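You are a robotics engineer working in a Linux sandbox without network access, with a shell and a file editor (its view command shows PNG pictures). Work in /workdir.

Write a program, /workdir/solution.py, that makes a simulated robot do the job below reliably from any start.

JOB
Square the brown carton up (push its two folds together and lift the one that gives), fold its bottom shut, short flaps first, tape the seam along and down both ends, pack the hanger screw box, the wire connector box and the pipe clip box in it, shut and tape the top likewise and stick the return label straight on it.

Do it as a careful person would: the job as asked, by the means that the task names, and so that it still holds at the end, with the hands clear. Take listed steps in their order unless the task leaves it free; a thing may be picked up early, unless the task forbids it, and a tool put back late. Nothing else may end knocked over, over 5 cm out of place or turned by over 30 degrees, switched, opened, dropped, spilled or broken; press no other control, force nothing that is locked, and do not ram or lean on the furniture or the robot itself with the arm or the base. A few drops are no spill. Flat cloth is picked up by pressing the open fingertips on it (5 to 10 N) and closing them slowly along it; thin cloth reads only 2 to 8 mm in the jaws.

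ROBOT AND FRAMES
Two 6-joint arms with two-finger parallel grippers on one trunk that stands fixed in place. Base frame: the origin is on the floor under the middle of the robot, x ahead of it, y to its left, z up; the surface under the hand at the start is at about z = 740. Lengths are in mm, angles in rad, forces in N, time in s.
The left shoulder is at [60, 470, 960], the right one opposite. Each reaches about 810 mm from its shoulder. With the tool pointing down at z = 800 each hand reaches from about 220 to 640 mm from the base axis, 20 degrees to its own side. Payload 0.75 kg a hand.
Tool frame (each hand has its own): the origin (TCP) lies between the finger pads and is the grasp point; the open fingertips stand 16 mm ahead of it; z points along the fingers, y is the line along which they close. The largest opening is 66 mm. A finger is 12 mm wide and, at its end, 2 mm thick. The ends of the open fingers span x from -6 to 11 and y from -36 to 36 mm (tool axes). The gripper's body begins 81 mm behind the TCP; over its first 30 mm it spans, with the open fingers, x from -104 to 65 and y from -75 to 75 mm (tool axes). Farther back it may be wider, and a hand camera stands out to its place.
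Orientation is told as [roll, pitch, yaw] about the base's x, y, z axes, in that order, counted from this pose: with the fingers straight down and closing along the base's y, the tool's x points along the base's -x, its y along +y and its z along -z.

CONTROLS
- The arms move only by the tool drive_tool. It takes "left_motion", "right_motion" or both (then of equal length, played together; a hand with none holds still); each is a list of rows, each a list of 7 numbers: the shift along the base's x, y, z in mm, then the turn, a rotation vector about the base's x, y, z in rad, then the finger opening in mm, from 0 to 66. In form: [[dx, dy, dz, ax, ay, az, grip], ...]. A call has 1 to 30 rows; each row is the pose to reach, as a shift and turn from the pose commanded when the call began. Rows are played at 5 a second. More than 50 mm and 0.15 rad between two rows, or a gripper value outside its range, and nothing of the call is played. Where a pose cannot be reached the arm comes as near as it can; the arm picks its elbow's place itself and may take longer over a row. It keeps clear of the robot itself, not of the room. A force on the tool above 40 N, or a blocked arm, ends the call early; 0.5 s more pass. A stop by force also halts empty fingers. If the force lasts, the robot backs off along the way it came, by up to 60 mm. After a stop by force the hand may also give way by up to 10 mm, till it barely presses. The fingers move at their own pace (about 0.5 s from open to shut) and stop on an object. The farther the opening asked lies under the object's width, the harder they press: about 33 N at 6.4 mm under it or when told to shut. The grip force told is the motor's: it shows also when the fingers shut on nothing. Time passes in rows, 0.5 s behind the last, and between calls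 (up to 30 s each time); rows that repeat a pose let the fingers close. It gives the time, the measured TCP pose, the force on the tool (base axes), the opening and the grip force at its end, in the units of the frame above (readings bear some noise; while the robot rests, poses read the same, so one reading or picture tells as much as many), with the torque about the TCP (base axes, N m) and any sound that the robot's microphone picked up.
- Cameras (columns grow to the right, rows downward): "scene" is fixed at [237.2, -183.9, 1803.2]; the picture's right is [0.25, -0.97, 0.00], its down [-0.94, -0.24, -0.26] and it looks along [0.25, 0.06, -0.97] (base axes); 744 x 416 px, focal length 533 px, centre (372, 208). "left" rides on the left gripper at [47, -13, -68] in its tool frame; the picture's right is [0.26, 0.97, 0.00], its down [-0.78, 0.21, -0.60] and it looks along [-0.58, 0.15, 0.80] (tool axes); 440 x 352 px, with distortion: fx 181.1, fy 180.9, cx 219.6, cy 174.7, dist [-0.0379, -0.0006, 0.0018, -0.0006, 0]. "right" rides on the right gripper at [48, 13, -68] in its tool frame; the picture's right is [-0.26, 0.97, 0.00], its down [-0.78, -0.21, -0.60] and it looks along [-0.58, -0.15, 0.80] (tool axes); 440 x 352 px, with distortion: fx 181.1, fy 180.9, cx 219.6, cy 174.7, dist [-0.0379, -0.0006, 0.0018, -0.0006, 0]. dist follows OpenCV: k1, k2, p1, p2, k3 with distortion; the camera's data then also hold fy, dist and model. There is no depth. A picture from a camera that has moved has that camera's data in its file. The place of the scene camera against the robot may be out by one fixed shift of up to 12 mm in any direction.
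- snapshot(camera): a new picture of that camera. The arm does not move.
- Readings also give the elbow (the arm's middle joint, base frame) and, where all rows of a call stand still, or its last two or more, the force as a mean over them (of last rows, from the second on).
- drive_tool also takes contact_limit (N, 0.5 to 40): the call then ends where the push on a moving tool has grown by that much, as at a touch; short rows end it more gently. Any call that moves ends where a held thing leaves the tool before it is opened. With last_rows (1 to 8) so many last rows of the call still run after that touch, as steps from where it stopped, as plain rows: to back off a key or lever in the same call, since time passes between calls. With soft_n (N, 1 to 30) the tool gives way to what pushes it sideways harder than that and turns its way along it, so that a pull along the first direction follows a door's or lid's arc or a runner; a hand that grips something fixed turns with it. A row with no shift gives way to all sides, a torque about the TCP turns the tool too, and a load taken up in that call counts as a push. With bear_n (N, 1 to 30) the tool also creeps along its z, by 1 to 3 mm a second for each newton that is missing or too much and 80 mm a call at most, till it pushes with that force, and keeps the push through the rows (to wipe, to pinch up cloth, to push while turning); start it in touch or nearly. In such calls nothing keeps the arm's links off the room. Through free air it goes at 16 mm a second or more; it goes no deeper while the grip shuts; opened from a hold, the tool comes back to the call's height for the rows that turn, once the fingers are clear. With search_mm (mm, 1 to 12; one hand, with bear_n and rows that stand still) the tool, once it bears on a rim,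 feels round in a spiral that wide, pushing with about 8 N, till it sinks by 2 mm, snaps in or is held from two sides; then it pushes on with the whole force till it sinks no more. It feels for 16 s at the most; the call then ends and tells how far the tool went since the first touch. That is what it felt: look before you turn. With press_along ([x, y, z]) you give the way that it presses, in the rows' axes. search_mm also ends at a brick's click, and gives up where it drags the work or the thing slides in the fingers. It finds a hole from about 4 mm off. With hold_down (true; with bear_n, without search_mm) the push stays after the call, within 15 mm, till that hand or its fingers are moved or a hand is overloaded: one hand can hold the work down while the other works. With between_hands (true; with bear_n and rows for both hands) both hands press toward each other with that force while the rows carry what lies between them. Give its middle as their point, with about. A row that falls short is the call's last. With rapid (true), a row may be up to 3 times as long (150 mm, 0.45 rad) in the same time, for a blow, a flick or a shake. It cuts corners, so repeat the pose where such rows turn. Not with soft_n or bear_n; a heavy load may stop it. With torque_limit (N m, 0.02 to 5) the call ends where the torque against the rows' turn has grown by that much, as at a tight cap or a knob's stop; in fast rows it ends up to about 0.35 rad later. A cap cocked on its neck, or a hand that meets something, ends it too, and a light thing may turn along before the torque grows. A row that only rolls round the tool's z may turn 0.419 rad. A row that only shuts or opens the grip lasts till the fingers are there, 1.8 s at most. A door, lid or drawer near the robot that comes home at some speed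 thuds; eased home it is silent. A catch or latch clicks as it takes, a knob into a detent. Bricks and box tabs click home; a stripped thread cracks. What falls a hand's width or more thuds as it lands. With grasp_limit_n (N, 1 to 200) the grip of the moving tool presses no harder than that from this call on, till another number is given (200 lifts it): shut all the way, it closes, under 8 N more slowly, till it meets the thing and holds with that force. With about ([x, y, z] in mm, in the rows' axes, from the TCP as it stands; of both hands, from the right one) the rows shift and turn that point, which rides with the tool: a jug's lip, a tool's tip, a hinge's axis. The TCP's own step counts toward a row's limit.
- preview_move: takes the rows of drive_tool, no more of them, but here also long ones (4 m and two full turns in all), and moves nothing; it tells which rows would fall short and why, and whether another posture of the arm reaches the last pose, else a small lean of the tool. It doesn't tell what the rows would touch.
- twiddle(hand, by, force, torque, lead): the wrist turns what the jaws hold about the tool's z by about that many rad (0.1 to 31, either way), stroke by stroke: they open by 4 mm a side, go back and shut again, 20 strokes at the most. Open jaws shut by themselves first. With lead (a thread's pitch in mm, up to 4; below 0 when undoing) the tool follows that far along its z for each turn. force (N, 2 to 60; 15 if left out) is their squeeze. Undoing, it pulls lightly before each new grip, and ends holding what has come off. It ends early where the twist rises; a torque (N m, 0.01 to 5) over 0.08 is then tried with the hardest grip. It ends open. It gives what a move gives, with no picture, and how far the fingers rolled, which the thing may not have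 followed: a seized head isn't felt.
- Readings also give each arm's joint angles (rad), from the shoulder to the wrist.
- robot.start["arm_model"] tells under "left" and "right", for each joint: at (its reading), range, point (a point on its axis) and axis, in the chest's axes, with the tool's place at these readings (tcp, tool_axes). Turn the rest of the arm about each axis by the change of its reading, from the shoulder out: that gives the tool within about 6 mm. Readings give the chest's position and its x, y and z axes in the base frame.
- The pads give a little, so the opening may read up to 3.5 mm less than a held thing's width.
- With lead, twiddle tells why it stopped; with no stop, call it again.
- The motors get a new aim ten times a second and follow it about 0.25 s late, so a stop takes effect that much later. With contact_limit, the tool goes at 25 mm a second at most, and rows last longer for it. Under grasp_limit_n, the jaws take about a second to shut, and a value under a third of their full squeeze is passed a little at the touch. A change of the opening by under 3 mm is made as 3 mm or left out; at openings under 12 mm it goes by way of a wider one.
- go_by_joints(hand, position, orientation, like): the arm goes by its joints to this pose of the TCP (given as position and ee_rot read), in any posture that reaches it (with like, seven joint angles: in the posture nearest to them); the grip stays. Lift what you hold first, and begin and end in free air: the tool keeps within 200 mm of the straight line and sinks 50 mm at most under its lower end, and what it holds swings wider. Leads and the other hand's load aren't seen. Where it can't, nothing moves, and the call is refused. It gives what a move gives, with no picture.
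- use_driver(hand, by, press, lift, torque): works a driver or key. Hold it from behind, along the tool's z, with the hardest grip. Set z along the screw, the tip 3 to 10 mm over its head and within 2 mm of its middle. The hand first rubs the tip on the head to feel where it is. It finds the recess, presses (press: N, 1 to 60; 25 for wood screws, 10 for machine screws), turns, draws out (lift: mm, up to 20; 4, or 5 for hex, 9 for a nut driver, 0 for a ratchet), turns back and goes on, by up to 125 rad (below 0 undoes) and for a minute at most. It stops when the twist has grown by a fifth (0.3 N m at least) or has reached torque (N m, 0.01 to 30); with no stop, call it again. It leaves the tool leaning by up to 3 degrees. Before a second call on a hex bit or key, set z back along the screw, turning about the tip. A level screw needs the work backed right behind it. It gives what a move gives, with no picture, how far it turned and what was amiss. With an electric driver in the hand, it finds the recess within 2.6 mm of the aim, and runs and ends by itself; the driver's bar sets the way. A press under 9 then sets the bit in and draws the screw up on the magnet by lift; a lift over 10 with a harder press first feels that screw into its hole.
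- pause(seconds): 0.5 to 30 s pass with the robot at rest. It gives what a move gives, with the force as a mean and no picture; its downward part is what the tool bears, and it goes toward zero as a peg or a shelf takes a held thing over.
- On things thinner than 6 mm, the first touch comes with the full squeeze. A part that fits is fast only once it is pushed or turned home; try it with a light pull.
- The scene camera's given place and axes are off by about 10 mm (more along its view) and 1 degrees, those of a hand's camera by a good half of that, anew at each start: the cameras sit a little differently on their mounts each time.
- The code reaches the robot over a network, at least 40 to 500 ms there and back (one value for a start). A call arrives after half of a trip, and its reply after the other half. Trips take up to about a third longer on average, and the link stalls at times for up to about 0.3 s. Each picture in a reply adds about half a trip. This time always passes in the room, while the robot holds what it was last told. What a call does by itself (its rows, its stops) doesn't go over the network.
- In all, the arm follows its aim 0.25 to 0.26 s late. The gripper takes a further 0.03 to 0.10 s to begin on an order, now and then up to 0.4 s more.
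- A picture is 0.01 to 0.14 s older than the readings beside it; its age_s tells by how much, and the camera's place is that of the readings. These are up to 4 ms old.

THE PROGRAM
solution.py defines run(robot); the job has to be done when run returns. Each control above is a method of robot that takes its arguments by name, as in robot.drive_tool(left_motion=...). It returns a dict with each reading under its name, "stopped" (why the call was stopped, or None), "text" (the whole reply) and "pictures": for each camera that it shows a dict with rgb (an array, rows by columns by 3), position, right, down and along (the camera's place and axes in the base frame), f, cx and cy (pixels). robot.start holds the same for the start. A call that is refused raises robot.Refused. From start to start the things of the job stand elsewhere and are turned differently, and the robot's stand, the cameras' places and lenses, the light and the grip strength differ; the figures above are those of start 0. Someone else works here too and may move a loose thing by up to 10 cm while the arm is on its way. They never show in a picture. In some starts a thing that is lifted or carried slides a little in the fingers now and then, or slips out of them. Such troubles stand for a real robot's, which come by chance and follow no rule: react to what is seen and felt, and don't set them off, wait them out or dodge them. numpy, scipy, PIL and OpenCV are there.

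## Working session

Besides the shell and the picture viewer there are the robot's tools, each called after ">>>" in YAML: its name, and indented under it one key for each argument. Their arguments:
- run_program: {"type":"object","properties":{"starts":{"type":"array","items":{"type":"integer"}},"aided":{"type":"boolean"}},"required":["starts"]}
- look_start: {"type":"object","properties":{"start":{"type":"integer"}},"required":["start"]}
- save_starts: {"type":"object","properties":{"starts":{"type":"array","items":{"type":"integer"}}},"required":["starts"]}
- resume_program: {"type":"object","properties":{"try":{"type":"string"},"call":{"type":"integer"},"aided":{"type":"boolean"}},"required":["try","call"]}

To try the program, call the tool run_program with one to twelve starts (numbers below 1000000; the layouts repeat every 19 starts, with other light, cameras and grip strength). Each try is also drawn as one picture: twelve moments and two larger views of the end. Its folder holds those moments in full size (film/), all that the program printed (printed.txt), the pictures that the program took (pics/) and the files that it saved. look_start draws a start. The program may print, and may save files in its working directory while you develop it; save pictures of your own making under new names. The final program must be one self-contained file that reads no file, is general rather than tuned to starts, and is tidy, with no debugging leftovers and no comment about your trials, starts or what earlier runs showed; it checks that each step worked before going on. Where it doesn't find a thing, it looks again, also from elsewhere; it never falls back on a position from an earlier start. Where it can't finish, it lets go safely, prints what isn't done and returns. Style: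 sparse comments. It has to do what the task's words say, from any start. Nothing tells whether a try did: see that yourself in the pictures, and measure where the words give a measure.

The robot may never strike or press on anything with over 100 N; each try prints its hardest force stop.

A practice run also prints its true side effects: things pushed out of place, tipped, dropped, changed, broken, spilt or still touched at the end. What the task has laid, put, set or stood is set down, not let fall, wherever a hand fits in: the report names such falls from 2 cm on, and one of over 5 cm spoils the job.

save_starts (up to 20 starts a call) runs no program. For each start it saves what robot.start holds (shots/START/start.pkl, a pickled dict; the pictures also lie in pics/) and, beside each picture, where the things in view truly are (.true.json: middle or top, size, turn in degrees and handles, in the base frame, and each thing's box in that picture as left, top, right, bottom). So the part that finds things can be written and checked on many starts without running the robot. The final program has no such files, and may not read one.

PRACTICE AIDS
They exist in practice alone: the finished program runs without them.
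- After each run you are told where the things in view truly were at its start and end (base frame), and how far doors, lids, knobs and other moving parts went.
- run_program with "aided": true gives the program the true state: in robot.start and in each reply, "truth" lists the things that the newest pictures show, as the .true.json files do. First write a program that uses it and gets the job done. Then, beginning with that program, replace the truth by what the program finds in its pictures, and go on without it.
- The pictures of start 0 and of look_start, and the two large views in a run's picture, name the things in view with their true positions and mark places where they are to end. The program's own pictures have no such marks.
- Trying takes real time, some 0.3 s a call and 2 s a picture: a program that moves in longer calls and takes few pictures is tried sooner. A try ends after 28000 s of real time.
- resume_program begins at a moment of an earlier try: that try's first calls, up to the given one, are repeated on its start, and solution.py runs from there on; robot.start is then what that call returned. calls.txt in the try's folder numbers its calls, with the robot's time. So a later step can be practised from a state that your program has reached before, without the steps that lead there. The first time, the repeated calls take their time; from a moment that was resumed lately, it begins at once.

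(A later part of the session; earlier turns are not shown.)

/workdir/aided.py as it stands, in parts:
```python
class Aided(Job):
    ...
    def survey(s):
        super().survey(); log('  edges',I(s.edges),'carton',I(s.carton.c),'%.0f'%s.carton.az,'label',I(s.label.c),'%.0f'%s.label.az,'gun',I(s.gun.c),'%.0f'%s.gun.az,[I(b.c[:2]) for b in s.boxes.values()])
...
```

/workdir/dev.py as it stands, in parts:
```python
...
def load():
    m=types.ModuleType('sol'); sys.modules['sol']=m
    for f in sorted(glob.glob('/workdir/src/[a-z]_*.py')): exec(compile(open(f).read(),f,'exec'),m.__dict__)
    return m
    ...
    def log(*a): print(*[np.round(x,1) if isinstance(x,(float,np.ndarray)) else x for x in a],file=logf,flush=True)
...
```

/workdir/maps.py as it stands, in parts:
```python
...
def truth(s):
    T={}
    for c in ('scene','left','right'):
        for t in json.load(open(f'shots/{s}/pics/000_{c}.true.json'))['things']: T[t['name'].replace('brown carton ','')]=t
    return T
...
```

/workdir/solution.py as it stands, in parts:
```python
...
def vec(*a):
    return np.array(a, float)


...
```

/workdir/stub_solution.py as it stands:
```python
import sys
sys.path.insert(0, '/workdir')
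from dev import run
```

```bash
cd /workdir; cat cfg_full.py; cat dev.py; sed -n 1,60p aided.py; sed -n 140,300p src/d_steps.py
```

```text
exec(open('/workdir/aided.py').read())
def main(s):
    s.watch=1
    whole(s,int(s.stepname[0]) if s.stepname[:1].isdigit() else 0)
"""Harness: logging, truth, saving and resuming. Not part of the final program."""
import sys, os, glob, pickle, json, time, traceback, types
import numpy as np
np.set_printoptions(precision=1, suppress=True, linewidth=220)
def source(): return '\n\n'.join(open(f).read() for f in sorted(glob.glob('/workdir/src/[a-z]_*.py')))
def load():
    m=types.ModuleType('sol'); sys.modules['sol']=m
    for f in sorted(glob.glob('/workdir/src/[a-z]_*.py')): exec(compile(open(f).read(),f,'exec'),m.__dict__)
    return m
def key(r): return '%.1f_%.0f_%.0f'%(r['clock'],r['left_position'][0],r['right_position'][0])
def run(robot):
    import cv2; cv2.setNumThreads(1)
    S=load(); cfg={}
    exec(compile(open('/workdir/cfg.py').read(),'cfg','exec'),S.__dict__)
    logf=open('log.txt','a'); t0=time.time()
    def log(*a): print(*[np.round(x,1) if isinstance(x,(float,np.ndarray)) else x for x in a],file=logf,flush=True)
    S.log=log; S.print=log
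    I=lambda v:'('+','.join('%.0f'%x for x in v)+')'
    S.I=I
    class Dev(S.Aided if hasattr(S,'Aided') else S.Job):
        n=0; npic=0; verbose=True
        def call(s,control,**a):
            before={h:s.pose(h) for h in S.HANDS}
            t1=time.time(); c1=s.read['clock']; r=super().call(control,**a); s.n+=1; print(control,len(a.get('left_motion',a.get('right_motion',[]))),'bear_n' in a,round(s.read['clock']-c1,2),round(time.time()-t1,2),file=open('times.txt','a'))
            if 'truth' in r and control=='snapshot':
                s.seen=[t['name'].replace('brown carton ','') for t in r['truth']]
                s.truth={**s.truth,**dict(zip(s.seen,r['truth']))}
            if control=='snapshot':
                s.npic+=1; c=a['camera']; who=[f.name for f in traceback.extract_stack() if f.filename.startswith('/workdir/src') or f.filename=='cfg']
                pic={k:v for k,v in r['pictures'][c].items() if k!='rgb'}
                import cv2; os.makedirs('p',exist_ok=True); cv2.imwrite(f'p/{s.n:04d}_{c}.png',r['pictures'][c]['rgb'][...,::-1])
                v=S.View.of({**pic,'rgb':r['pictures'][c]['rgb']}); v=v if s.camera is None else v.moved(s.camera[:3],s.camera[3:]) if c=='scene' else v.carried(s.reading(c),s.pose(c),s.errors[c][6:])
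                pickle.dump(dict(view=(v.eye,v.axes,v.focal,v.centre),carton=hasattr(s,'carton') and (s.carton.c,s.carton.az),flaps=dict(s.flaps),held=getattr(s,'held',None),pic=pic,truth=r.get('truth'),who=who,pose={h:s.pose(h) for h in S.HANDS},jaws=dict(s.jaws),step=s.stepname),open(f'p/{s.n:04d}_{c}.pkl','wb'))
            if control=='drive_tool':
                ex={k:v for k,v in r.items() if k not in ('clock','stopped','text','pictures','truth','chest position','chest axes') and not k.startswith(('left_','right_')) and 'joints allow' not in k and 'stop' not in k}
                txt=''
                for h in S.HANDS:
                    if h+'_motion' in a:
                        want=s.cmd[h][0]+np.array(a[h+'_motion'][-1][:3])
                        txt+=f" {h[0].upper()}{I(s.pose(h)[0])} lag{I(want-s.pose(h)[0])} F{I(s.force(h))} g{s.opening(h):.0f}"
                opt=''.join(f' {k[:4]}{v}' for k,v in a.items() if k in('bear_n','contact_limit'))
                bad=(' !!'+r['stopped'][:70] if r['stopped'] else '')+(' '+str(ex)[:150] if ex else '')
                print(f'#{s.n}{txt}{opt}{bad}',file=logf,flush=True)
            return r
    if robot.start['clock']>0:
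        want=[float(x) for x in key(robot.start).split('_')]
        fs=sorted([f for f in glob.glob('/workdir/runs/*_start%s/st_*.pkl'%open('/workdir/resume.txt').read().split()[0]) if np.allclose([float(x) for x in f[:-4].split('_')[-3:]],want,atol=np.array([1.5,12,12]))],key=os.path.getmtime)
        if len(open('/workdir/resume.txt').read().split())>1: fs=glob.glob('/workdir/runs/'+open('/workdir/resume.txt').read().split()[1])
        if not fs: raise SystemExit('no state '+key(robot.start))
        job=Dev.__new__(Dev); job.__dict__.update(pickle.load(open(fs[-1],'rb'))); job.robot=robot; job.read=robot.start; job.__dict__.setdefault('unsure',set(S.HANDS))
    else:
        job=Dev(robot); job.truth={t['name'].replace('brown carton ',''):t for t in robot.start.get('truth',[])}; job.seen=list(job.truth); job.stepname=''
    def mark(name):
        job.stepname=name
        pickle.dump({k:v for k,v in job.__dict__.items() if k not in('robot','mark','play')},open(f'st_{job.n}_{key(job.read)}.pkl','wb'))
        log(f'== {name} @call {job.n} pics {job.npic} clock {job.read["clock"]:.0f} real {time.time()-t0:.0f} cpu {time.process_time():.0f}')
    job.mark=mark
    try: S.main(job)
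    except Exception: log(traceback.format_exc()[-900:])
    mark('end')
class Aided(Job):
    """Own perception throughout; the truth, where there is one, is only logged."""
    watch=0
    def snap(s,c): return s.view(c)
    def has(s,n): return n in getattr(s,'seen',())
    def tstand(s):
        T={n:s.truth[n] for n in s.seen}; g=s.carton; cs=[]
        for n,t in T.items():
            if n.endswith('flap') and n.split()[0] in('front','back') and 'axis' in t and abs(t['axis'][2])<.2:
                pv=vec(*t['pivot']); az=wrap(azimuth(t['axis'])-90,180)+90; f=heading(az-90); cs.append((pv-np.sign((pv-g.c)@f)*87*f,az))
        if not cs: return None,{}
        k=Thing(level(np.mean([c for c,_ in cs],0),g.c[2]),np.mean([a for _,a in cs])); ang={}
        for n in FLAPS:
            m=f"{n} {'bottom' if g.c[2]>850 else 'top'} flap"
            if m in T:
                d=k.local(vec(*T[m]['pivot'])); ang[('left' if d[0]>0 else 'right') if n in('left','right') else ('back' if d[1]>0 else 'front')]=T[m]['now']
        return k,ang
    def shear(s): T=s.truth; return [T[k]['now'] if k!='back wall' else 180-T[k]['now'] for k in ('left wall','right wall','back wall') if s.has(k)][:1]
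    def see_standing(s,*free,**kw):
        g=s.carton
        try: super().see_standing(*free,**kw)
        finally:
            k=s.carton; t,ang=s.tstand()
            log('  standing',I(k.c),'%.0f'%k.az,'moved',I((k.c-g.c)[:2]),'err',I([*(k.c-t.c)[:2],k.az-t.az]) if t else '?',' '.join(f"{n[0]}{'*'*(n in free)}{s.flaps[n]:.0f}/{ang.get(n,np.nan):.0f}".replace('/nan','') for n in FLAPS),s.shear())
        return k
    def see_lying(s,wide=True):
        try: super().see_lying(wide)
        finally:
            k=s.carton; t=s.truth['inside'] if s.has('inside') else None
            log('  lying',I(k.c),'%.0f'%k.az,'ang %.0f'%s.wall_angle,s.shear(),'err',I([*(k.c-vec(*t['top'])-45*heading(t['yaw']+90))[:2],wrap(k.az-t['yaw']-180)]) if t else '?')
        return k
    def survey(s):
        super().survey(); log('  edges',I(s.edges),'carton',I(s.carton.c),'%.0f'%s.carton.az,'label',I(s.label.c),'%.0f'%s.label.az,'gun',I(s.gun.c),'%.0f'%s.gun.az,[I(b.c[:2]) for b in s.boxes.values()])
    def tgun(s,hand):
        t=s.truth['red tape gun']; c=vec(*t['centre']); h=vec(*t['handles'][0]); a=unit(c-h); R=s.pose(hand)[1]
        w=unit(np.cross(a,-SIDE[hand]*R[:,1])); u=turn(w,-10.3)@a; return h,np.stack([u,np.cross(w,u),w],1)
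    def gst(s,tag,hand):
        txt=''
        if s.watch and s.truth:
            s.snap('scene'); k=s.tstand()[0]
            if s.has('red tape gun'):
                k=s.tk=k or getattr(s,'tk',s.carton); o,A=s.tgun(hand); txt=f"true {I(k.local(o+A@ROLLER_AT)*(SIDE[hand],1,1))} slope {np.degrees(np.arctan2(-A[2,0],-SIDE[hand]*A[:,0]@k.e)):.0f} carton {I([*s.carton.local(k.c)[:2],k.az-s.carton.az])}"
        log('  ',str((tuple(round(x) for x in tag[0]),tag[1])),'est',I(s.roller(hand)),txt,'g%.0f'%s.opening(hand),*(('holder',I(s.carton.local(s.tip(HANDS[hand=='left']))),I(s.carton.axes@s.force(HANDS[hand=='left'])),'F',I(s.carton.axes@s.force(hand))) if s.watch else ()))
    def gpose(s,hand):
        if not(s.watch and s.truth): return
        s.snap('right')
        if s.has('red tape gun'):
            o,A=s.tgun(hand); R=s.pose(hand)[1]; log('   gun',hand,'true lean %.0f'%np.degrees(np.arctan2(A[:,0]@R[:,0],A[:,0]@R[:,2])),'off',I((o-s.tip(hand))@A),'held',I(s.held),'g%.0f'%s.opening(hand))
    def lab(s,tag):
        if not(s.watch and s.truth): return
        s.snap('scene'); k=s.tstand()[0] or s.carton
        if s.has('return label'): t=s.truth['return label']; log('  ',tag,I(k.local(vec(*t['centre']))),'yaw',round(wrap(t['yaw']+90-k.az,180)),'tilt',t['tilt'],s.sounds); s.sounds.clear()
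def whole(job,first=0,last=99):
    for i,(words,*step) in list(enumerate(job.steps()))[first:last]:
        job.mark(f'{i} {words}')
        if not job.persist(*step): log('GAVE UP'); job.give_up(); return
    log('ALL DONE')
        self.check_load()
        self.grip(hand, 66)
        del self.load[hand]
        self.shift(hand, 60 * Z)
        self.lift(hand, 60)
        self.boxes[name] = Thing(level(place.c, TABLE), place.az, size)

    def free_spot(self, name, cost, awkward=lambda box: 0):
        """The cheapest place for a box with room for the fingers round it."""
        edge, left_edge = self.edges
        spots = [Thing((x, y, TABLE), az, BOXES[name]) for x in np.arange(max(edge, 230) + 40, 640, 15)
                 for y in np.arange(left_edge - 42, -150, -15) for az in (0, 90)]
        best = None
        for score, box in sorted(((cost(box), box) for box in spots), key=lambda pair: pair[0]):
            if best and score > best[0]:
                break
            rim = box.outline()
            if rim[:, 0].min() > edge + 12 and rim[:, 1].max() < left_edge - 12:
                fingers = np.array([box.at(e, f) for e in (-25, 25) for f in (-48, 48)])
                score += 4 * max(0, 20 - min(t.distance(np.r_[rim, fingers]).min() for t in self.obstacles(name))) ** 2
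                if best is None or score < best[0]:
                    score += awkward(box)
                if best is None or score < best[0]:
                    best = score, box
        return best[1]

    def work_gap(self, box):
        points = outlines([box])
        return min(zone_gaps(k.c[None], k.az, STAGES[stage]['free'], points)[0] for stage, k in self.places.items())

    def parking(self, box):
        lane = zone_gaps(self.places['top'].c[None], self.places['top'].az, [(0, 330, -70, 70, 0)], outlines([box]))[0]
        far = max(0, norm(box.c[:2] - SHOULDER['left'][:2]) - 550)
        return max(0, 45 - self.work_gap(box)) ** 2 + .3 * norm(box.c[:2] - (470, 330)) + .2 * box.az + np.clip(20 - lane, 0, 60) + 2 * far

    def footprint(self):
        k = self.carton
        return Thing(k.at(-83), k.az, (408, 274, 9)) if k.c[2] < ON_BOTTOM else Thing(k.c, k.az, (LENGTH + 8, WIDTH + 8, 190))

    def shove(self, name):
        """Drag a hemmed-in box by its top to where the fingers fit round it."""
        box, others = self.boxes[name], self.obstacles(name) + [self.footprint()]
        ways = sorted(itertools.product(range(30, 160, 20), range(0, 360, 15)), key=lambda way: way[0] * (1 + abs(sin(way[1]))))
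        touches = [(*tip_at(box.at(e, z=box.size[2]), aim(box.az + side, tilt)), 24 if e or side % 180 == 0 else 44)
                   for e in (0, -22, 22) for tilt in (0, 15, 30, -15, 45) for side in (90, -90, 0, 180)]
        touches = [touch for touch in touches if hand_gap(*touch[:2], others) > 3]
        for (distance, az), hand in itertools.product(ways, HANDS):
            way = distance * heading(box.az + az)
            places = [Thing(box.c + t * way, box.az, box.size) for t in (.3, .6, .8, 1)]
            if any(t.gap(place) < min(8, t.gap(box) - 1) for t in others for place in places) or not self.on_table(places[-1].c - (60, -70, 0)):
                continue
            touch = next(((p, R, width) for p, R, width in touches if (p + TIP * R[:, 2] - box.c) @ way > -1
                          and reaches(hand, p, R, 580) and reaches(hand, p + way, R, 580) and hand_gap(p + way, R, others) > 3), None)
            if touch and all(self.box_grasp(hand, name, box=place) for place in places[2:]):
                break
        else:
            raise Failed(f'the {name} is hemmed in')
        p, R, self.jaws[hand] = touch
        self.travel({hand: (p + 130 * Z, R)})
        self.land(hand, p + 12 * Z, R)
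        self.press(hand, 4)
        for _ in range(2):
            self.shift(hand, level(p + way - self.pose(hand)[0], 0), step=12, bear_n=6, press_along=[0, 0, -1])
        self.withdraw(**{hand: 110 * Z})
        self.see_boxes(name)

    def park(self, name):
        """Stand a box where the left hand can pack it from, to the left of all work on the carton."""
        def handover(box):
            return max(norm(box.c[:2] - SHOULDER[h][:2]) for h in HANDS) + .2 * (90 - box.az) + 9 * max(0, gap - carton.distance(box.outline()).min())

        def awkward(box):
            grasp = self.box_grasp('left', name, 50, box)
            return .5 * max(0, stretch('left', *grasp) - 560) ** 2 if grasp else 600

        carton = self.footprint()
        gap = 20 + carton.size[2] / 2.5
        if not any(self.box_grasp(h, name) for h in HANDS):
            self.shove(name)
        if not self.pick_box('left', name):
            self.home('left')
            if not self.pick_box('right', name):
                raise Failed(f'the {name} could not be picked up')
            self.put_box('right', name, self.free_spot(name, handover))
            self.home('right')
            if not self.pick_box('left', name):
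                raise Failed(f'the {name} could not be picked up')
        self.put_box('left', name, self.free_spot(name, self.parking, awkward))

    def make_room(self):
        """Where the tape gun cramps the flat carton, it is slid aside until it is needed."""
        aside = Thing(self.gun.c - 90 * Y, self.gun.az, GUN)
        now, then = (plan_place(STAGES['square'], [self.feeder, *gun_parts(gun)], self.edges, self.carton)[0] for gun in (self.gun, aside))
        log('room', now, then)
        if now > then + 350 and not self.gun_place:
            self.gun_place = self.gun
            self.slide_gun(aside)
            self.home('right')

    def clear_table(self):
        self.survey()
        self.make_room()
        self.places = {stage: plan_place(STAGES[stage], self.obstacles(*BOXES), self.edges, self.carton)[1] for stage in STAGES}
        for name in sorted(BOXES, key=lambda name: -self.boxes[name].c[1]):
            if self.work_gap(self.boxes[name]) < 30 or not self.box_grasp('left', name, 40):
                self.park(name)
        self.home('left')

    # ---- squaring

    def drag_flat(self, k, goal, e):
        """Slide the flat carton with the right fingertips at e along it."""
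        az = azimuth((k.at(e) + goal.at(e)) / 2 - SHOULDER['right']) + (k.az - goal.az) / 2
        p, R = tip_at(level(k.at(e, 5), TABLE + 8 + WIDTH * sin(self.wall_angle)), aim(az, 12))
        self.jaws['right'] = 66
        self.travel({'right': [(p + 130 * Z, R), (p + 15 * Z, R)]})
        self.expect_lying(k, 25)
        self.press('right', 5)
        for _ in range(3):
            k, tip, (p, R) = self.carton, self.tip('right'), self.cmd['right']
            way, swing = level(goal.at(*k.local(tip)) - tip, 0), goal.az - k.az
            if norm(way) < 6 and abs(swing) < 3:
                break
            bend = X * way[0] if way[0] < 0 else Y * way[1]
            self.go({'right': [within_reach('right', p + bend, turn(Z, swing / 2) @ R), within_reach('right', p + way, turn(Z, swing) @ R)]},
                    step=18, swing=.06, bear_n=10, press_along=[0, 0, -1])
            self.carton = Thing(level(goal.c + self.tip('right') - tip - way, k.c[2]), goal.az)
            self.see_lying(False)
        log('DRAG', e, I(goal.c), goal.az)
        self.withdraw(right=120 * Z)

    def better_place(self, k, gain):
        """Where the flat carton is easier to open by that much, and the spot to drag it by; drawn aside by one end, it turns about the other."""
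        scene = STAGES['square'], self.obstacles(), self.edges, k

        def cost(place):
            return place_costs(*scene, level(place.c, 0)[None], place.az)[0]

        def room(place):
            return zone_gaps(place.c[None], place.az, [(-287, 121, -137, 137, 0)], outlines(self.obstacles()))[0]

        least, goal = plan_place(*scene, turns=k.az + vec(-4, 0, 4))
        plans = [(cost(k), None), (1.2 * least + gain, (goal, -10))]
        least, goal = plan_place(*scene)
        for e, pivot in (95, -196), (-196, 95):
            place = Thing(k.at(pivot) - pivot * heading(goal.az), goal.az)
            if room(place) > min(8, room(k)) and max(self.edges[0] + 40, ROBOT_FRONT + 130) < place.at(e)[0] < FAR_LIMIT - 130:
                plans.append((1.3 * least + 2 * gain + cost(place) / 1e4, (place, e)))
        log('flat', [round(c) for c, _ in plans])
        return min(plans, key=lambda plan: plan[0])[1]

    def stops(self, k):
        """Poses of the left fingertips against the left fold, and higher up, where the wall can lean over them."""
        def poses(skew, roll):
            return [tip_at(level(k.at(LENGTH / 2 + 19), TABLE + up), aim(k.az + 180 + skew, tilt, roll))
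                    for up, tilt in ((0, 45), (45, 66), (150, 45))]

        def awkward(way):
            rolls = [joints('left', *pose)[5] for pose in poses(*way)]
            cost = abs(way[0]) + 200 * (np.ptp(rolls) > 3.2) + 200 * max(0, max(np.abs(rolls)) - 2.6)
            return cost + sum(max(0, 25 - hand_gap(*pose, self.obstacles() + [PLATFORM])) + max(0, stretch('left', *pose) - 570)
```

```bash
cd /workdir; cp stub_solution.py solution.py; cat > cfg.py <<'E'
exec(open('/workdir/aided.py').read())
def main(s):
    s.watch=1
    s.survey()
    log('camera',s.camera*[1,1,1,57,57,57])
    for n,b in s.boxes.items():
        if n in s.truth: log(n,I(b.c),'err',I((b.c-vec(*s.truth[n]['centre']))[:2]))
    log('label err',I(s.label.c-vec(*s.truth['return label']['centre'])))
E
```

```text
(no output)
```

>>> save_starts:
  starts: [200,201,202,203,204,205,206,207,208,209,210,211,212,213,214,215,216,217,218,219]

```text
shots/200: start.pkl, pics/000_scene.true.json, pics/000_right.true.json, pics/000_left.true.json
shots/201: start.pkl, pics/000_scene.true.json, pics/000_right.true.json, pics/000_left.true.json
shots/202: start.pkl, pics/000_scene.true.json, pics/000_right.true.json, pics/000_left.true.json
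shots/203: start.pkl, pics/000_scene.true.json, pics/000_right.true.json, pics/000_left.true.json
shots/204: start.pkl, pics/000_scene.true.json, pics/000_right.true.json, pics/000_left.true.json
shots/205: start.pkl, pics/000_scene.true.json, pics/000_right.true.json, pics/000_left.true.json
shots/206: start.pkl, pics/000_scene.true.json, pics/000_right.true.json, pics/000_left.true.json
shots/207: start.pkl, pics/000_scene.true.json, pics/000_right.true.json, pics/000_left.true.json
shots/208: start.pkl, pics/000_scene.true.json, pics/000_right.true.json, pics/000_left.true.json
shots/209: start.pkl, pics/000_scene.true.json, pics/000_right.true.json, pics/000_left.true.json
shots/210: start.pkl, pics/000_scene.true.json, pics/000_right.true.json, pics/000_left.true.json
shots/211: start.pkl, pics/000_scene.true.json, pics/000_right.true.json, pics/000_left.true.json
shots/212: start.pkl, pics/000_scene.true.json, pics/000_right.true.json, pics/000_left.true.json
shots/213: start.pkl, pics/000_scene.true.json, pics/000_right.true.json, pics/000_left.true.json
shots/214: start.pkl, pics/000_scene.true.json, pics/000_right.true.json, pics/000_left.true.json
shots/215: start.pkl, pics/000_scene.true.json, pics/000_right.true.json, pics/000_left.true.json
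shots/216: start.pkl, pics/000_scene.true.json, pics/000_right.true.json, pics/000_left.true.json
shots/217: start.pkl, pics/000_scene.true.json, pics/000_right.true.json, pics/000_left.true.json
shots/218: start.pkl, pics/000_scene.true.json, pics/000_right.true.json, pics/000_left.true.json
shots/219: start.pkl, pics/000_scene.true.json, pics/000_right.true.json, pics/000_left.true.json
```

>>> run_program:
  starts: [1034,21,84]
  aided: true

```text
start 1034: the program ran to its end; ended at 86 s after 38 calls; force stops 0; side effects: none; picture: runs/156_start1034/film.png
truly, at the start (base frame, mm): brown carton middle [449.0, -309.0, 742.0], turned -79.0 degrees; hanger screw box middle [378.0, 168.0, 760.0], turned -101.0 degrees; brown carton inside top [405.0, -318.0, 828.0], turned -79.0 degrees; wire connector box middle [445.0, 16.0, 760.0], turned -90.0 degrees; pipe clip box middle [391.0, -130.0, 758.0], turned -4.0 degrees; return label middle [531.0, -9.0, 815.0], turned -96.0 degrees; brown carton left bottom flap middle [353.0, -292.0, 749.0], turned to 0.0 degrees (shut 90.0, open 0.0); brown carton front bottom flap middle [357.0, -327.0, 742.0], turned to 0.0 degrees (shut 90.0, open 0.0); brown carton left wall middle [442.0, -274.0, 749.0], turned to 2.0 degrees (shut 90.0, open 0.0); brown carton back bottom flap middle [390.0, -494.0, 752.0], turned to 0.0 degrees (shut 90.0, open 0.0); brown carton back wall middle [482.0, -475.0, 752.0], turned to 178.0 degrees (shut 90.0, open 0.0); brown carton right bottom flap middle [401.0, -527.0, 745.0], turned to -0.0 degrees (shut 90.0, open 0.0); brown carton left top flap middle [530.0, -256.0, 749.0], turned to 0.0 degrees (shut 90.0, open 0.0); brown carton front top flap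 middle [541.0, -290.0, 742.0], turned to 0.0 degrees (shut 90.0, open 0.0); brown carton back top flap middle [574.0, -457.0, 752.0], turned to 0.0 degrees (shut 90.0, open 0.0); label feeder middle [557.0, -11.0, 777.0], turned -96.0 degrees
truly, at the end (base frame, mm): brown carton middle [449.0, -309.0, 742.0], turned -79.0 degrees; hanger screw box middle [378.0, 168.0, 760.0], turned -101.0 degrees; brown carton inside top [405.0, -318.0, 828.0], turned -79.0 degrees; wire connector box middle [445.0, 16.0, 760.0], turned -90.0 degrees; pipe clip box middle [391.0, -130.0, 758.0], turned -4.0 degrees; return label middle [531.0, -9.0, 815.0], turned -96.0 degrees; brown carton back bottom flap middle [390.0, -494.0, 752.0], turned to 0.0 degrees (shut 90.0, open 0.0); brown carton right bottom flap middle [401.0, -527.0, 745.0], turned to -0.0 degrees (shut 90.0, open 0.0); brown carton back wall middle [482.0, -475.0, 752.0], turned to 178.0 degrees (shut 90.0, open 0.0); brown carton front bottom flap middle [357.0, -327.0, 742.0], turned to 0.0 degrees (shut 90.0, open 0.0)
truly, parts that move: brown carton left bottom flap turns from 90 (shut) to 0 (open) degrees: 0 at the start, 0 to 0 on the way, 0 at the end; brown carton front bottom flap turns from 90 (shut) to 0 (open) degrees: 0 at the start, 0 to 0 on the way, 0 at the end; brown carton left wall turns from 90 (shut) to 0 (open) degrees: 2 at the start, 2 to 2 on the way, 2 at the end; brown carton back bottom flap turns from 90 (shut) to 0 (open) degrees: 0 at the start, 0 to 0 on the way, 0 at the end; brown carton back wall turns from 90 (shut) to 0 (open) degrees: 178 at the start, 178 to 178 on the way, 178 at the end; brown carton right bottom flap turns from 90 (shut) to 0 (open) degrees: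 -0 at the start, -0 to -0 on the way, -0 at the end; brown carton left top flap turns from 90 (shut) to 0 (open) degrees: 0 at the start, 0 to 0 on the way, 0 at the end; brown carton front top flap turns from 90 (shut) to 0 (open) degrees: 0 at the start, 0 to 0 on the way, 0 at the end

start 21: the program ran to its end; ended at 122 s after 50 calls; force stops 0; side effects: none; picture: runs/156_start21/film.png
truly, at the start (base frame, mm): brown carton middle [447.0, -212.0, 742.0], turned -95.0 degrees; hanger screw box middle [294.0, -19.0, 760.0], turned 108.0 degrees; brown carton inside top [402.0, -208.0, 828.0], turned -95.0 degrees; wire connector box middle [452.0, 189.0, 760.0], turned 29.0 degrees; pipe clip box middle [400.0, 37.0, 758.0], turned -53.0 degrees; return label middle [582.0, 50.0, 815.0], turned -126.0 degrees; brown carton left bottom flap middle [360.0, -169.0, 749.0], turned to 0.0 degrees (shut 90.0, open 0.0); brown carton front bottom flap middle [353.0, -204.0, 742.0], turned to 0.0 degrees (shut 90.0, open 0.0); brown carton left wall middle [450.0, -177.0, 749.0], turned to 2.0 degrees (shut 90.0, open 0.0); brown carton back bottom flap middle [339.0, -373.0, 752.0], turned to 0.0 degrees (shut 90.0, open 0.0); brown carton left top flap middle [539.0, -184.0, 749.0], turned to 0.0 degrees (shut 90.0, open 0.0); brown carton back wall middle [432.0, -381.0, 752.0], turned to 178.0 degrees (shut 90.0, open 0.0); brown carton front top flap middle [540.0, -220.0, 742.0], turned to 0.0 degrees (shut 90.0, open 0.0); brown carton right bottom flap middle [340.0, -409.0, 745.0], turned to -0.0 degrees (shut 90.0, open 0.0); brown carton right wall middle [429.0, -416.0, 745.0], turned to 2.0 degrees (shut 90.0, open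 0.0); brown carton back top flap middle [526.0, -389.0, 752.0], turned to 0.0 degrees (shut 90.0, open 0.0)
truly, at the end (base frame, mm): brown carton middle [447.0, -212.0, 742.0], turned -95.0 degrees; hanger screw box middle [294.0, -19.0, 760.0], turned 108.0 degrees; brown carton inside top [402.0, -208.0, 828.0], turned -95.0 degrees; wire connector box middle [452.0, 189.0, 760.0], turned 29.0 degrees; pipe clip box middle [400.0, 37.0, 758.0], turned -53.0 degrees; return label middle [582.0, 50.0, 815.0], turned -126.0 degrees; brown carton right bottom flap middle [340.0, -409.0, 745.0], turned to -0.0 degrees (shut 90.0, open 0.0); brown carton back bottom flap middle [339.0, -373.0, 752.0], turned to 0.0 degrees (shut 90.0, open 0.0); brown carton right wall middle [429.0, -416.0, 745.0], turned to 2.0 degrees (shut 90.0, open 0.0); brown carton back wall middle [432.0, -381.0, 752.0], turned to 178.0 degrees (shut 90.0, open 0.0); red tape gun middle [515.0, -616.0, 769.0], turned 20.0 degrees
truly, parts that move: brown carton left bottom flap turns from 90 (shut) to 0 (open) degrees: 0 at the start, 0 to 0 on the way, 0 at the end; brown carton front bottom flap turns from 90 (shut) to 0 (open) degrees: 0 at the start, 0 to 0 on the way, 0 at the end; brown carton left wall turns from 90 (shut) to 0 (open) degrees: 2 at the start, 2 to 2 on the way, 2 at the end; brown carton back bottom flap turns from 90 (shut) to 0 (open) degrees: 0 at the start, 0 to 0 on the way, 0 at the end; brown carton left top flap turns from 90 (shut) to 0 (open) degrees: 0 at the start, 0 to 0 on the way, 0 at the end; brown carton back wall turns from 90 (shut) to 0 (open) degrees: 178 at the start, 178 to 178 on the way, 178 at the end; brown carton front top flap turns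 from 90 (shut) to 0 (open) degrees: 0 at the start, 0 to 0 on the way, 0 at the end; brown carton right bottom flap turns from 90 (shut) to 0 (open) degrees: -0 at the start, -0 to -0 on the way, -0 at the end

start 84: the program ran to its end; ended at 132 s after 50 calls; force stops 0; side effects: none; picture: runs/156_start84/film.png
truly, at the start (base frame, mm): brown carton middle [449.0, -309.0, 742.0], turned -79.0 degrees; hanger screw box middle [378.0, 168.0, 760.0], turned -101.0 degrees; brown carton inside top [405.0, -318.0, 828.0], turned -79.0 degrees; wire connector box middle [445.0, 16.0, 760.0], turned -90.0 degrees; pipe clip box middle [391.0, -130.0, 758.0], turned -4.0 degrees; return label middle [531.0, -9.0, 815.0], turned -96.0 degrees; brown carton left bottom flap middle [353.0, -292.0, 749.0], turned to 0.0 degrees (shut 90.0, open 0.0); brown carton front bottom flap middle [357.0, -327.0, 742.0], turned to 0.0 degrees (shut 90.0, open 0.0); brown carton left wall middle [442.0, -274.0, 749.0], turned to 2.0 degrees (shut 90.0, open 0.0); label feeder middle [557.0, -11.0, 777.0], turned -96.0 degrees; brown carton back bottom flap middle [390.0, -494.0, 752.0], turned to 0.0 degrees (shut 90.0, open 0.0); brown carton back wall middle [482.0, -475.0, 752.0], turned to 178.0 degrees (shut 90.0, open 0.0); brown carton left top flap middle [530.0, -256.0, 749.0], turned to 0.0 degrees (shut 90.0, open 0.0); brown carton right bottom flap middle [401.0, -527.0, 745.0], turned to -0.0 degrees (shut 90.0, open 0.0); brown carton front top flap middle [541.0, -290.0, 742.0], turned to 0.0 degrees (shut 90.0, open 0.0); brown carton right wall middle [489.0, -510.0, 745.0], turned to 2.0 degrees (shut 90.0, open 0.0)
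truly, at the end (base frame, mm): hanger screw box middle [378.0, 168.0, 760.0], turned -101.0 degrees; brown carton inside top [405.0, -318.0, 828.0], turned -79.0 degrees; wire connector box middle [445.0, 16.0, 760.0], turned -90.0 degrees; pipe clip box middle [391.0, -130.0, 758.0], turned -4.0 degrees; return label middle [531.0, -9.0, 815.0], turned -96.0 degrees; brown carton back bottom flap middle [390.0, -494.0, 752.0], turned to 0.0 degrees (shut 90.0, open 0.0); brown carton right bottom flap middle [401.0, -527.0, 745.0], turned to -0.0 degrees (shut 90.0, open 0.0); brown carton back wall middle [482.0, -475.0, 752.0], turned to 178.0 degrees (shut 90.0, open 0.0); brown carton right wall middle [489.0, -510.0, 745.0], turned to 2.0 degrees (shut 90.0, open 0.0); brown carton front bottom flap middle [357.0, -327.0, 742.0], turned to 0.0 degrees (shut 90.0, open 0.0); red tape gun middle [527.0, -723.0, 769.0], turned 23.0 degrees
truly, parts that move: brown carton left bottom flap turns from 90 (shut) to 0 (open) degrees: 0 at the start, 0 to 0 on the way, 0 at the end; brown carton front bottom flap turns from 90 (shut) to 0 (open) degrees: 0 at the start, 0 to 0 on the way, 0 at the end; brown carton left wall turns from 90 (shut) to 0 (open) degrees: 2 at the start, 2 to 2 on the way, 2 at the end; brown carton back bottom flap turns from 90 (shut) to 0 (open) degrees: 0 at the start, 0 to 0 on the way, 0 at the end; brown carton back wall turns from 90 (shut) to 0 (open) degrees: 178 at the start, 178 to 178 on the way, 178 at the end; brown carton left top flap turns from 90 (shut) to 0 (open) degrees: 0 at the start, 0 to 0 on the way, 0 at the end; brown carton right bottom flap turns from 90 (shut) to 0 (open) degrees: -0 at the start, -0 to -0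 on the way, -0 at the end; brown carton front top flap turns from 90 (shut) to 0 (open) degrees: 0 at the start, 0 to 0 on the way, 0 at the end
```

```bash
cd /workdir; for s in 1034 21 84; do echo == $s; grep -v "^#" runs/156_start$s/log.txt | cut -c1-260; ls runs/156_start$s/p | grep png | tr '\n' ' '; done; grep -h "edges" runs/*/log.txt 2>/dev/null| awk '{print $2}' | sort | uniq -c | sort -k2 | awk '{printf "%s:%s ",$2,$1}'; python3 - <<'E'
import glob,json,numpy as np
for s in range(200,220):
    J=json.load(open(f'/workdir/shots/{s}/pics/000_scene.json'))
    if J['along'][2]>-.92: print(s,s%19,np.round(J['position']),np.round(J['along'],2))
E
```

```text
== 1034
calibrated 332 417 [24, 34, 75, 5, 0, 51, 44, 54, 70, 4, 0, 56] [ 0.9 -0.7  0.6  0.7  0.3  0.1  0.4  0.5 -0.7 -0.   0.8  1.4  0.4 -0.4 -1.6  0.1  0.5  0.1 -1.   0.   0.   1.2  0.4 -0.7 -0.6  0.8  0.9  0.2 -0.4 -0.1]
   share 0.71 [545.1 -23.7  78.1]
   share 0.31 [409.7  43.4 157.4]
   share 0.30 [ 483.5 -121.6   62.9]
   share 0.31 [479.7  24.7  61.6]
   share 0.63 [376.4 168.1  79.5]
   share 0.64 [442.6  17.2  90.7]
   share 0.42 [ 386.6 -127.3   -4.3]
   share 0.39 [ 380.3 -123.5   -5.7]
   share 0.48 [ 384.9 -127.6   -4.5]
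   share 0.80 [ 450.8 -770.3   24.3]
  edges (336,538) carton (446,-309,744) 102 label (545,-24,815) 78 gun (528,-716,740) 24 ['(376,168)', '(443,17)', '(385,-128)']
camera [10.7 -8.3  9.6  0.7  0.3  0.1]
hanger screw box (376,168,740) err (-2,0)
wire connector box (443,17,740) err (-2,1)
pipe clip box (385,-128,740) err (-6,2)
label err (14,-15,0)
== end @call 38 pics 21 clock 86 real 102 cpu 27
0002_scene.png 0003_left.png 0004_right.png 0006_left.png 0007_right.png 0009_left.png 0010_right.png 0012_left.png 0013_right.png 0015_left.png 0016_right.png 0018_left.png 0019_right.png 0021_scene.png 0023_left.png 0025_scene.png 0026_scene.png 0028_left.png 0031_right.png 0034_left.png 0037_right.png == 21
calibrated 184 256 [43, 1, 1, 10, 0, 10, 24, 12, 35, 33, 12, 75] [-0.2  0.5 -0.7  0.5  0.1 -1.1 -0.   0.1 -0.  -1.2 -0.6 -1.9 -0.4 -0.8  0.7  0.6 -0.6 -0.3  0.7  0.5  0.5 -1.1  0.6  0.6  0.2 -0.2 -1.8  0.1 -0.5  0.2]
   share 0.75 [581.1   8.6 -70.8]
   share 0.59 [288.6 -23.6 107.8]
   share 0.53 [444.7 178.2  27.1]
   share 0.43 [394.9  26.6 126.4]
   share 0.42 [398.7  37.8 125.4]
   share 0.39 [393.4  31.7 127.5]
   share 0.40 [397.2  39.2 125.2]
   share 0.44 [393.2  40.9 125.5]
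   share 0.18 [598.6  93.4 144.1]
   share 0.19 [662.1  35.9  85.7]
   share 0.22 [543.8 457.2   0. ]
   share 0.72 [ 429.1 -665.7   21.5]
  edges (224,444) carton (440,-217,744) 85 label (581,9,815) -71 gun (509,-616,740) 21 ['(289,-24)', '(445,178)', '(393,41)']
camera [ -2.    6.4 -10.7   0.5   0.1  -1.1]
hanger screw box (289,-24,740) err (-5,-5)
wire connector box (445,178,740) err (-7,-11)
pipe clip box (393,41,740) err (-7,4)
label err (-1,-41,0)
== end @call 50 pics 25 clock 122 real 132 cpu 32
0002_scene.png 0003_left.png 0004_right.png 0006_left.png 0007_right.png 0009_left.png 0010_right.png 0012_left.png 0013_right.png 0015_left.png 0016_right.png 0018_left.png 0019_right.png 0021_scene.png 0023_left.png 0025_scene.png 0026_scene.png 0028_left.png 0031_right.png 0034_left.png 0037_left.png 0040_right.png 0043_left.png 0046_left.png 0049_right.png == 84
calibrated 280 401 [5, 20, 23, 7, 7, 21, 48, 63, 71, 42, 9, 85] [-0.4  0.7  0.7  0.9  0.1  0.7 -0.4  0.5  0.6  0.3  0.5  1.   1.7  0.1 -0.6 -0.8  0.9  0.2 -1.6  0.3  0.3  1.1  0.5 -0.6 -0.1 -0.5  0.5 -0.6 -0.3  0.6]
   share 0.70 [526.2 -18.4  -9.2]
   share 0.50 [375.3 157.   79.2]
   share 0.55 [441.2   8.   89.5]
   share 0.30 [308.3 -70.8  62.7]
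   share 0.36 [ 384.7 -129.3   -5.6]
   share 0.33 [ 384.5 -129.6   -6.1]
   share 0.35 [ 388.1 -121.7   -3.4]
   share 0.17 [313.1   2.4 145.7]
   share 0.19 [ 697.7 -303.7   83.1]
   share 0.22 [360.8 346.2   0. ]
   share 0.17 [620.5 -58.1  82.6]
   share 0.77 [ 446.9 -771.    24. ]
  edges (328,348) carton (447,-311,744) 101 label (526,-18,815) -9 gun (525,-718,740) 24 ['(375,157)', '(441,8)', '(385,-129)']
camera [-5.4  8.2  9.8  0.9  0.1  0.6]
hanger screw box (375,157,740) err (-3,-11)
wire connector box (441,8,740) err (-4,-8)
pipe clip box (385,-129,740) err (-6,1)
label err (-5,-9,0)
== end @call 50 pics 25 clock 131 real 139 cpu 32
0002_scene.png 0003_left.png 0004_right.png 0006_left.png 0007_right.png 0009_left.png 0010_right.png 0012_left.png 0013_right.png 0015_left.png 0016_right.png 0018_left.png 0019_right.png 0021_scene.png 0023_left.png 0025_scene.png 0026_scene.png 0028_right.png 0031_right.png 0034_left.png 0037_left.png 0040_right.png 0043_left.png 0046_left.png 0049_right.png (180,300):2 (182,158):6 (182,302):2 (184,220):1 (184,222):1 (184,236):1 (184,238):1 (184,300):2 (184,306):2 (186,218):1 (186,286):7 (186,300):2 (222,252):1 (224,250):1 (224,252):2 (224,444):1 (226,198):1 (226,250):1 (226,252):9 (228,404):1 (230,354):2 (230,438):1 (230,444):2 (230,446):1 (232,354):1 (232,356):4 (232,444):3 (232,446):1 (234,354):1 (234,358):1 (234,438):1 (234,446):2 (272,394):2 (274,350):1 (274,354):1 (274,394):2 (274,398):4 (274,400):1 (274,430):1 (274,448):2 (274,450):1 (276,356):1 (276,398):1 (276,400):4 (276,452):1 (276,454):1 (278,300):3 (278,304):1 (278,306):1 (278,308):1 (278,398):1 (278,402):5 (278,450):3 (280,228):1 (280,230):1 (280,236):1 (280,290):1 (280,298):1 (280,300):4 (280,302):1 (280,304):1 (280,306):2 (280,354):2 (282,352):3 (282,354):2 (284,346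):1 (284,350):2 (284,354):2 (284,356):2 (284,404):2 (286,348):3 (286,352):4 (286,356):1 (286,404):4 (286,406):1 (286,408):1 (288,352):2 (310,318):1 (324,354):4 (324,448):2 (326,348):6 (326,352):2 (326,354):7 (326,446):2 (326,448):2 (326,450):1 (326,452):3 (326,456):1 (328,348):1 (328,356):2 (328,450):1 (328,452):1 (336,454):1 (336,456):1 (336,460):1 (336,538):1 (np.float64(232.0),:1 (np.float64(272.0),:1 207 17 [ -83. -216. 2057.] [ 0.4   0.03 -0.92]
211 2 [  61. -251. 1728.] [ 0.39  0.18 -0.9 ]
216 7 [  43.  385. 1929.] [ 0.28 -0.5  -0.82]
```

```bash
cd /workdir; cp final_c.py keep_final_c.py; cp -r src src_bak_0325; for d in runs/*_start21 runs/*_start84 runs/*_start42 runs/*_start4; do echo $d $(grep -c . $d/log.txt 2>/dev/null) $(grep "^==\|ALL DONE\|GAVE" $d/log.txt 2>/dev/null| tail -2 | cut -c1-60); done | tail -30; sed -n '/def home/,/def [a-z_]*(self/p' src/a_base.py; grep -n "HOME" src/*.py; sed -n 125,209p src/c_eyes.py
```

```text
runs/119_start21 279 GAVE UP == end @call 285 pics 50 clock 642 real 915 cpu 52
runs/120_start21 180 ALL DONE == end @call 178 pics 42 clock 372 real 458 cpu 42
runs/156_start21 45 == end @call 50 pics 25 clock 122 real 132 cpu 32
runs/134_start84 985 GAVE UP == end @call 874 pics 267 clock 2618 real 2516 cpu 523
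runs/156_start84 45 == end @call 50 pics 25 clock 131 real 139 cpu 32
runs/124_start42 478 GAVE UP == end @call 422 pics 67 clock 819 real 1063 cpu 69
runs/127_start42 260 GAVE UP == end @call 240 pics 43 clock 420 real 538 cpu 45
runs/012_start4 82
runs/107_start4 452 GAVE UP == end @call 435 pics 67 clock 827 real 1317 cpu 62
    def home(self, *hands):
        self.travel({h: HOME[h] for h in hands or HANDS})
        for h in self.unsure & set(hands or HANDS):
            self.call('go_by_joints', hand=h, position=list(HOME[h][0]), orientation=[0, 0, 0])
            self.cmd[h] = self.as_true(h, HOME[h])
            self.unsure.remove(h)

    def settle(self, goals, tolerance=2.5, tries=2):
src/a_base.py:139:HOME = {'left': (vec(290, 470, 1090), DOWN), 'right': (vec(260, -570, 1090), DOWN)}
src/a_base.py:253:        self.travel({h: HOME[h] for h in hands or HANDS})
src/a_base.py:255:            self.call('go_by_joints', hand=h, position=list(HOME[h][0]), orientation=[0, 0, 0])
src/a_base.py:256:            self.cmd[h] = self.as_true(h, HOME[h])
src/d_steps.py:1072:            self.travel({'left': tip_at(vec(320, 220, self.carton.c[2] + 105 + LEVER['left']), aim(0, LEAN['left'])), 'right': HOME['right']})
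        raise Failed('the tape gun is not to be seen')

    def see_fallen_gun(self):
        self.jaws['right'] = 66
        self.home()
        views = [self.view('scene')]
        for x, y in (370, -800), (470, -710), (370, -620), (470, -530), (370, -440):
            self.travel({'right': (vec(x, y, 1090), aim(0, 0))})
            views.append(self.view('right'))
        found = find_fallen_gun(views)
        if found:
            self.travel({'right': (level(found[0] + 60 * found[1][:, 0] - 70 * X, 1060), aim(0, 0))})
            found = find_fallen_gun(views + [self.view('right')])
        if not found:
            raise Failed('the tape gun is not to be seen')
        return found

    def see_held_gun(self, hand, *cameras):
        held = fit_hanging([self.view(camera) for camera in cameras], hand, self.pose(hand), self.held)
        if held is not None:
            self.held = held
        origin, axes = hanging_gun(hand, (0 * Z, np.eye(3)), *self.held)
        self.nose = origin + axes @ ROLLER_AT

    def see_handle(self):
        return handle_distance(self.view('right'), self.pose('right'))

    def see_lying(self, wide=True):
        scene, k = self.view('scene'), self.carton
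        fit, x = fit_lying(scene, self.empty, vec(*k.c[:2], k.az, self.wall_angle), wide)
        if fit < LEAST_FIT * (1 if wide else .3):
            raise Failed('the carton is not where it lay')
        self.carton, self.wall_angle = Thing((x[0], x[1], TABLE + CARD), x[2]), max(x[3], 0)
        if wide:
            self.remember(scene, lying_faces(scene, *x))
        return self.carton

    def see_standing(self, *free, hidden=False):
        scene, k = self.view('scene'), self.carton
        fit, x = fit_standing(scene, self.empty, k.c[2], vec(*k.c[:2], k.az, 0, *self.flaps.values()), free)
        log('fit', round(fit)) if fit < 1.5 * LEAST_FIT else 0
        if fit < LEAST_FIT * (.3 if hidden else 1):
            raise Failed('the carton is not where it stood')
        self.carton, self.skew = Thing((x[0], x[1], k.c[2]), x[2]), x[3]
        self.flaps.update({flap: angle for flap, angle in zip(FLAPS, x[4:]) if flap in free})
        self.remember(scene, standing_faces(scene, k.c[2], *x))
        return self.carton

    def glance(self, hidden=True):
        """Look at the standing carton; where the arms hide it, it is taken to stand as it did."""
        try:
            return self.see_standing(hidden=hidden)
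        except Failed:
            return self.carton

    def views_of(self, spot, hand):
        """Pictures of a spot over the carton: the scene camera's if it lies well within that, then one from a hand."""
        scene = self.view('scene')
        if np.all(abs(scene.project(spot) - scene.centre) < scene.centre - 50 * scene.focal / norm(spot - scene.eye)):
            yield scene
        R = aim(self.carton.az + 90 + 90 * SIDE[hand], 30)
        self.jaws[hand] = 66
        self.travel({hand: (spot - 160 * R[:, 2], R)})
        yield self.view(hand)

    def see_held_label(self, hand, az):
        tip = self.tip(hand)
        fits = (fit_held_label(view, tip, az) for view in self.views_of(tip + 42 * heading(az) - 25 * Z, HANDS[hand == 'left']))
        return next((fit for fit in fits if fit is not None), None)

    def see_stuck_label(self):
        k = self.see_standing()
        views = self.views_of(k.at(0, LABEL_PLACE, TOP_FACE), HANDS[int(k.c[1] < 80)])
        label = next(filter(None, (find_stuck_label(view, k) for view in views)), None)
        self.home()
        return label

    def bare_halves(self):
        """The hands whose half of the seam, or whose end, lacks tape."""
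        k, scene = self.see_standing(), self.view('scene')
        self.jaws.update(left=66, right=66)
        self.travel({h: (k.at(SIDE[h] * 215, 0, 105), aim(k.az + 90 + 90 * SIDE[h], 38)) for h in HANDS})
        bare = [h for h in HANDS if not taped(scene, self.view(h), k, SIDE[h])]
        self.home()
        return bare
```

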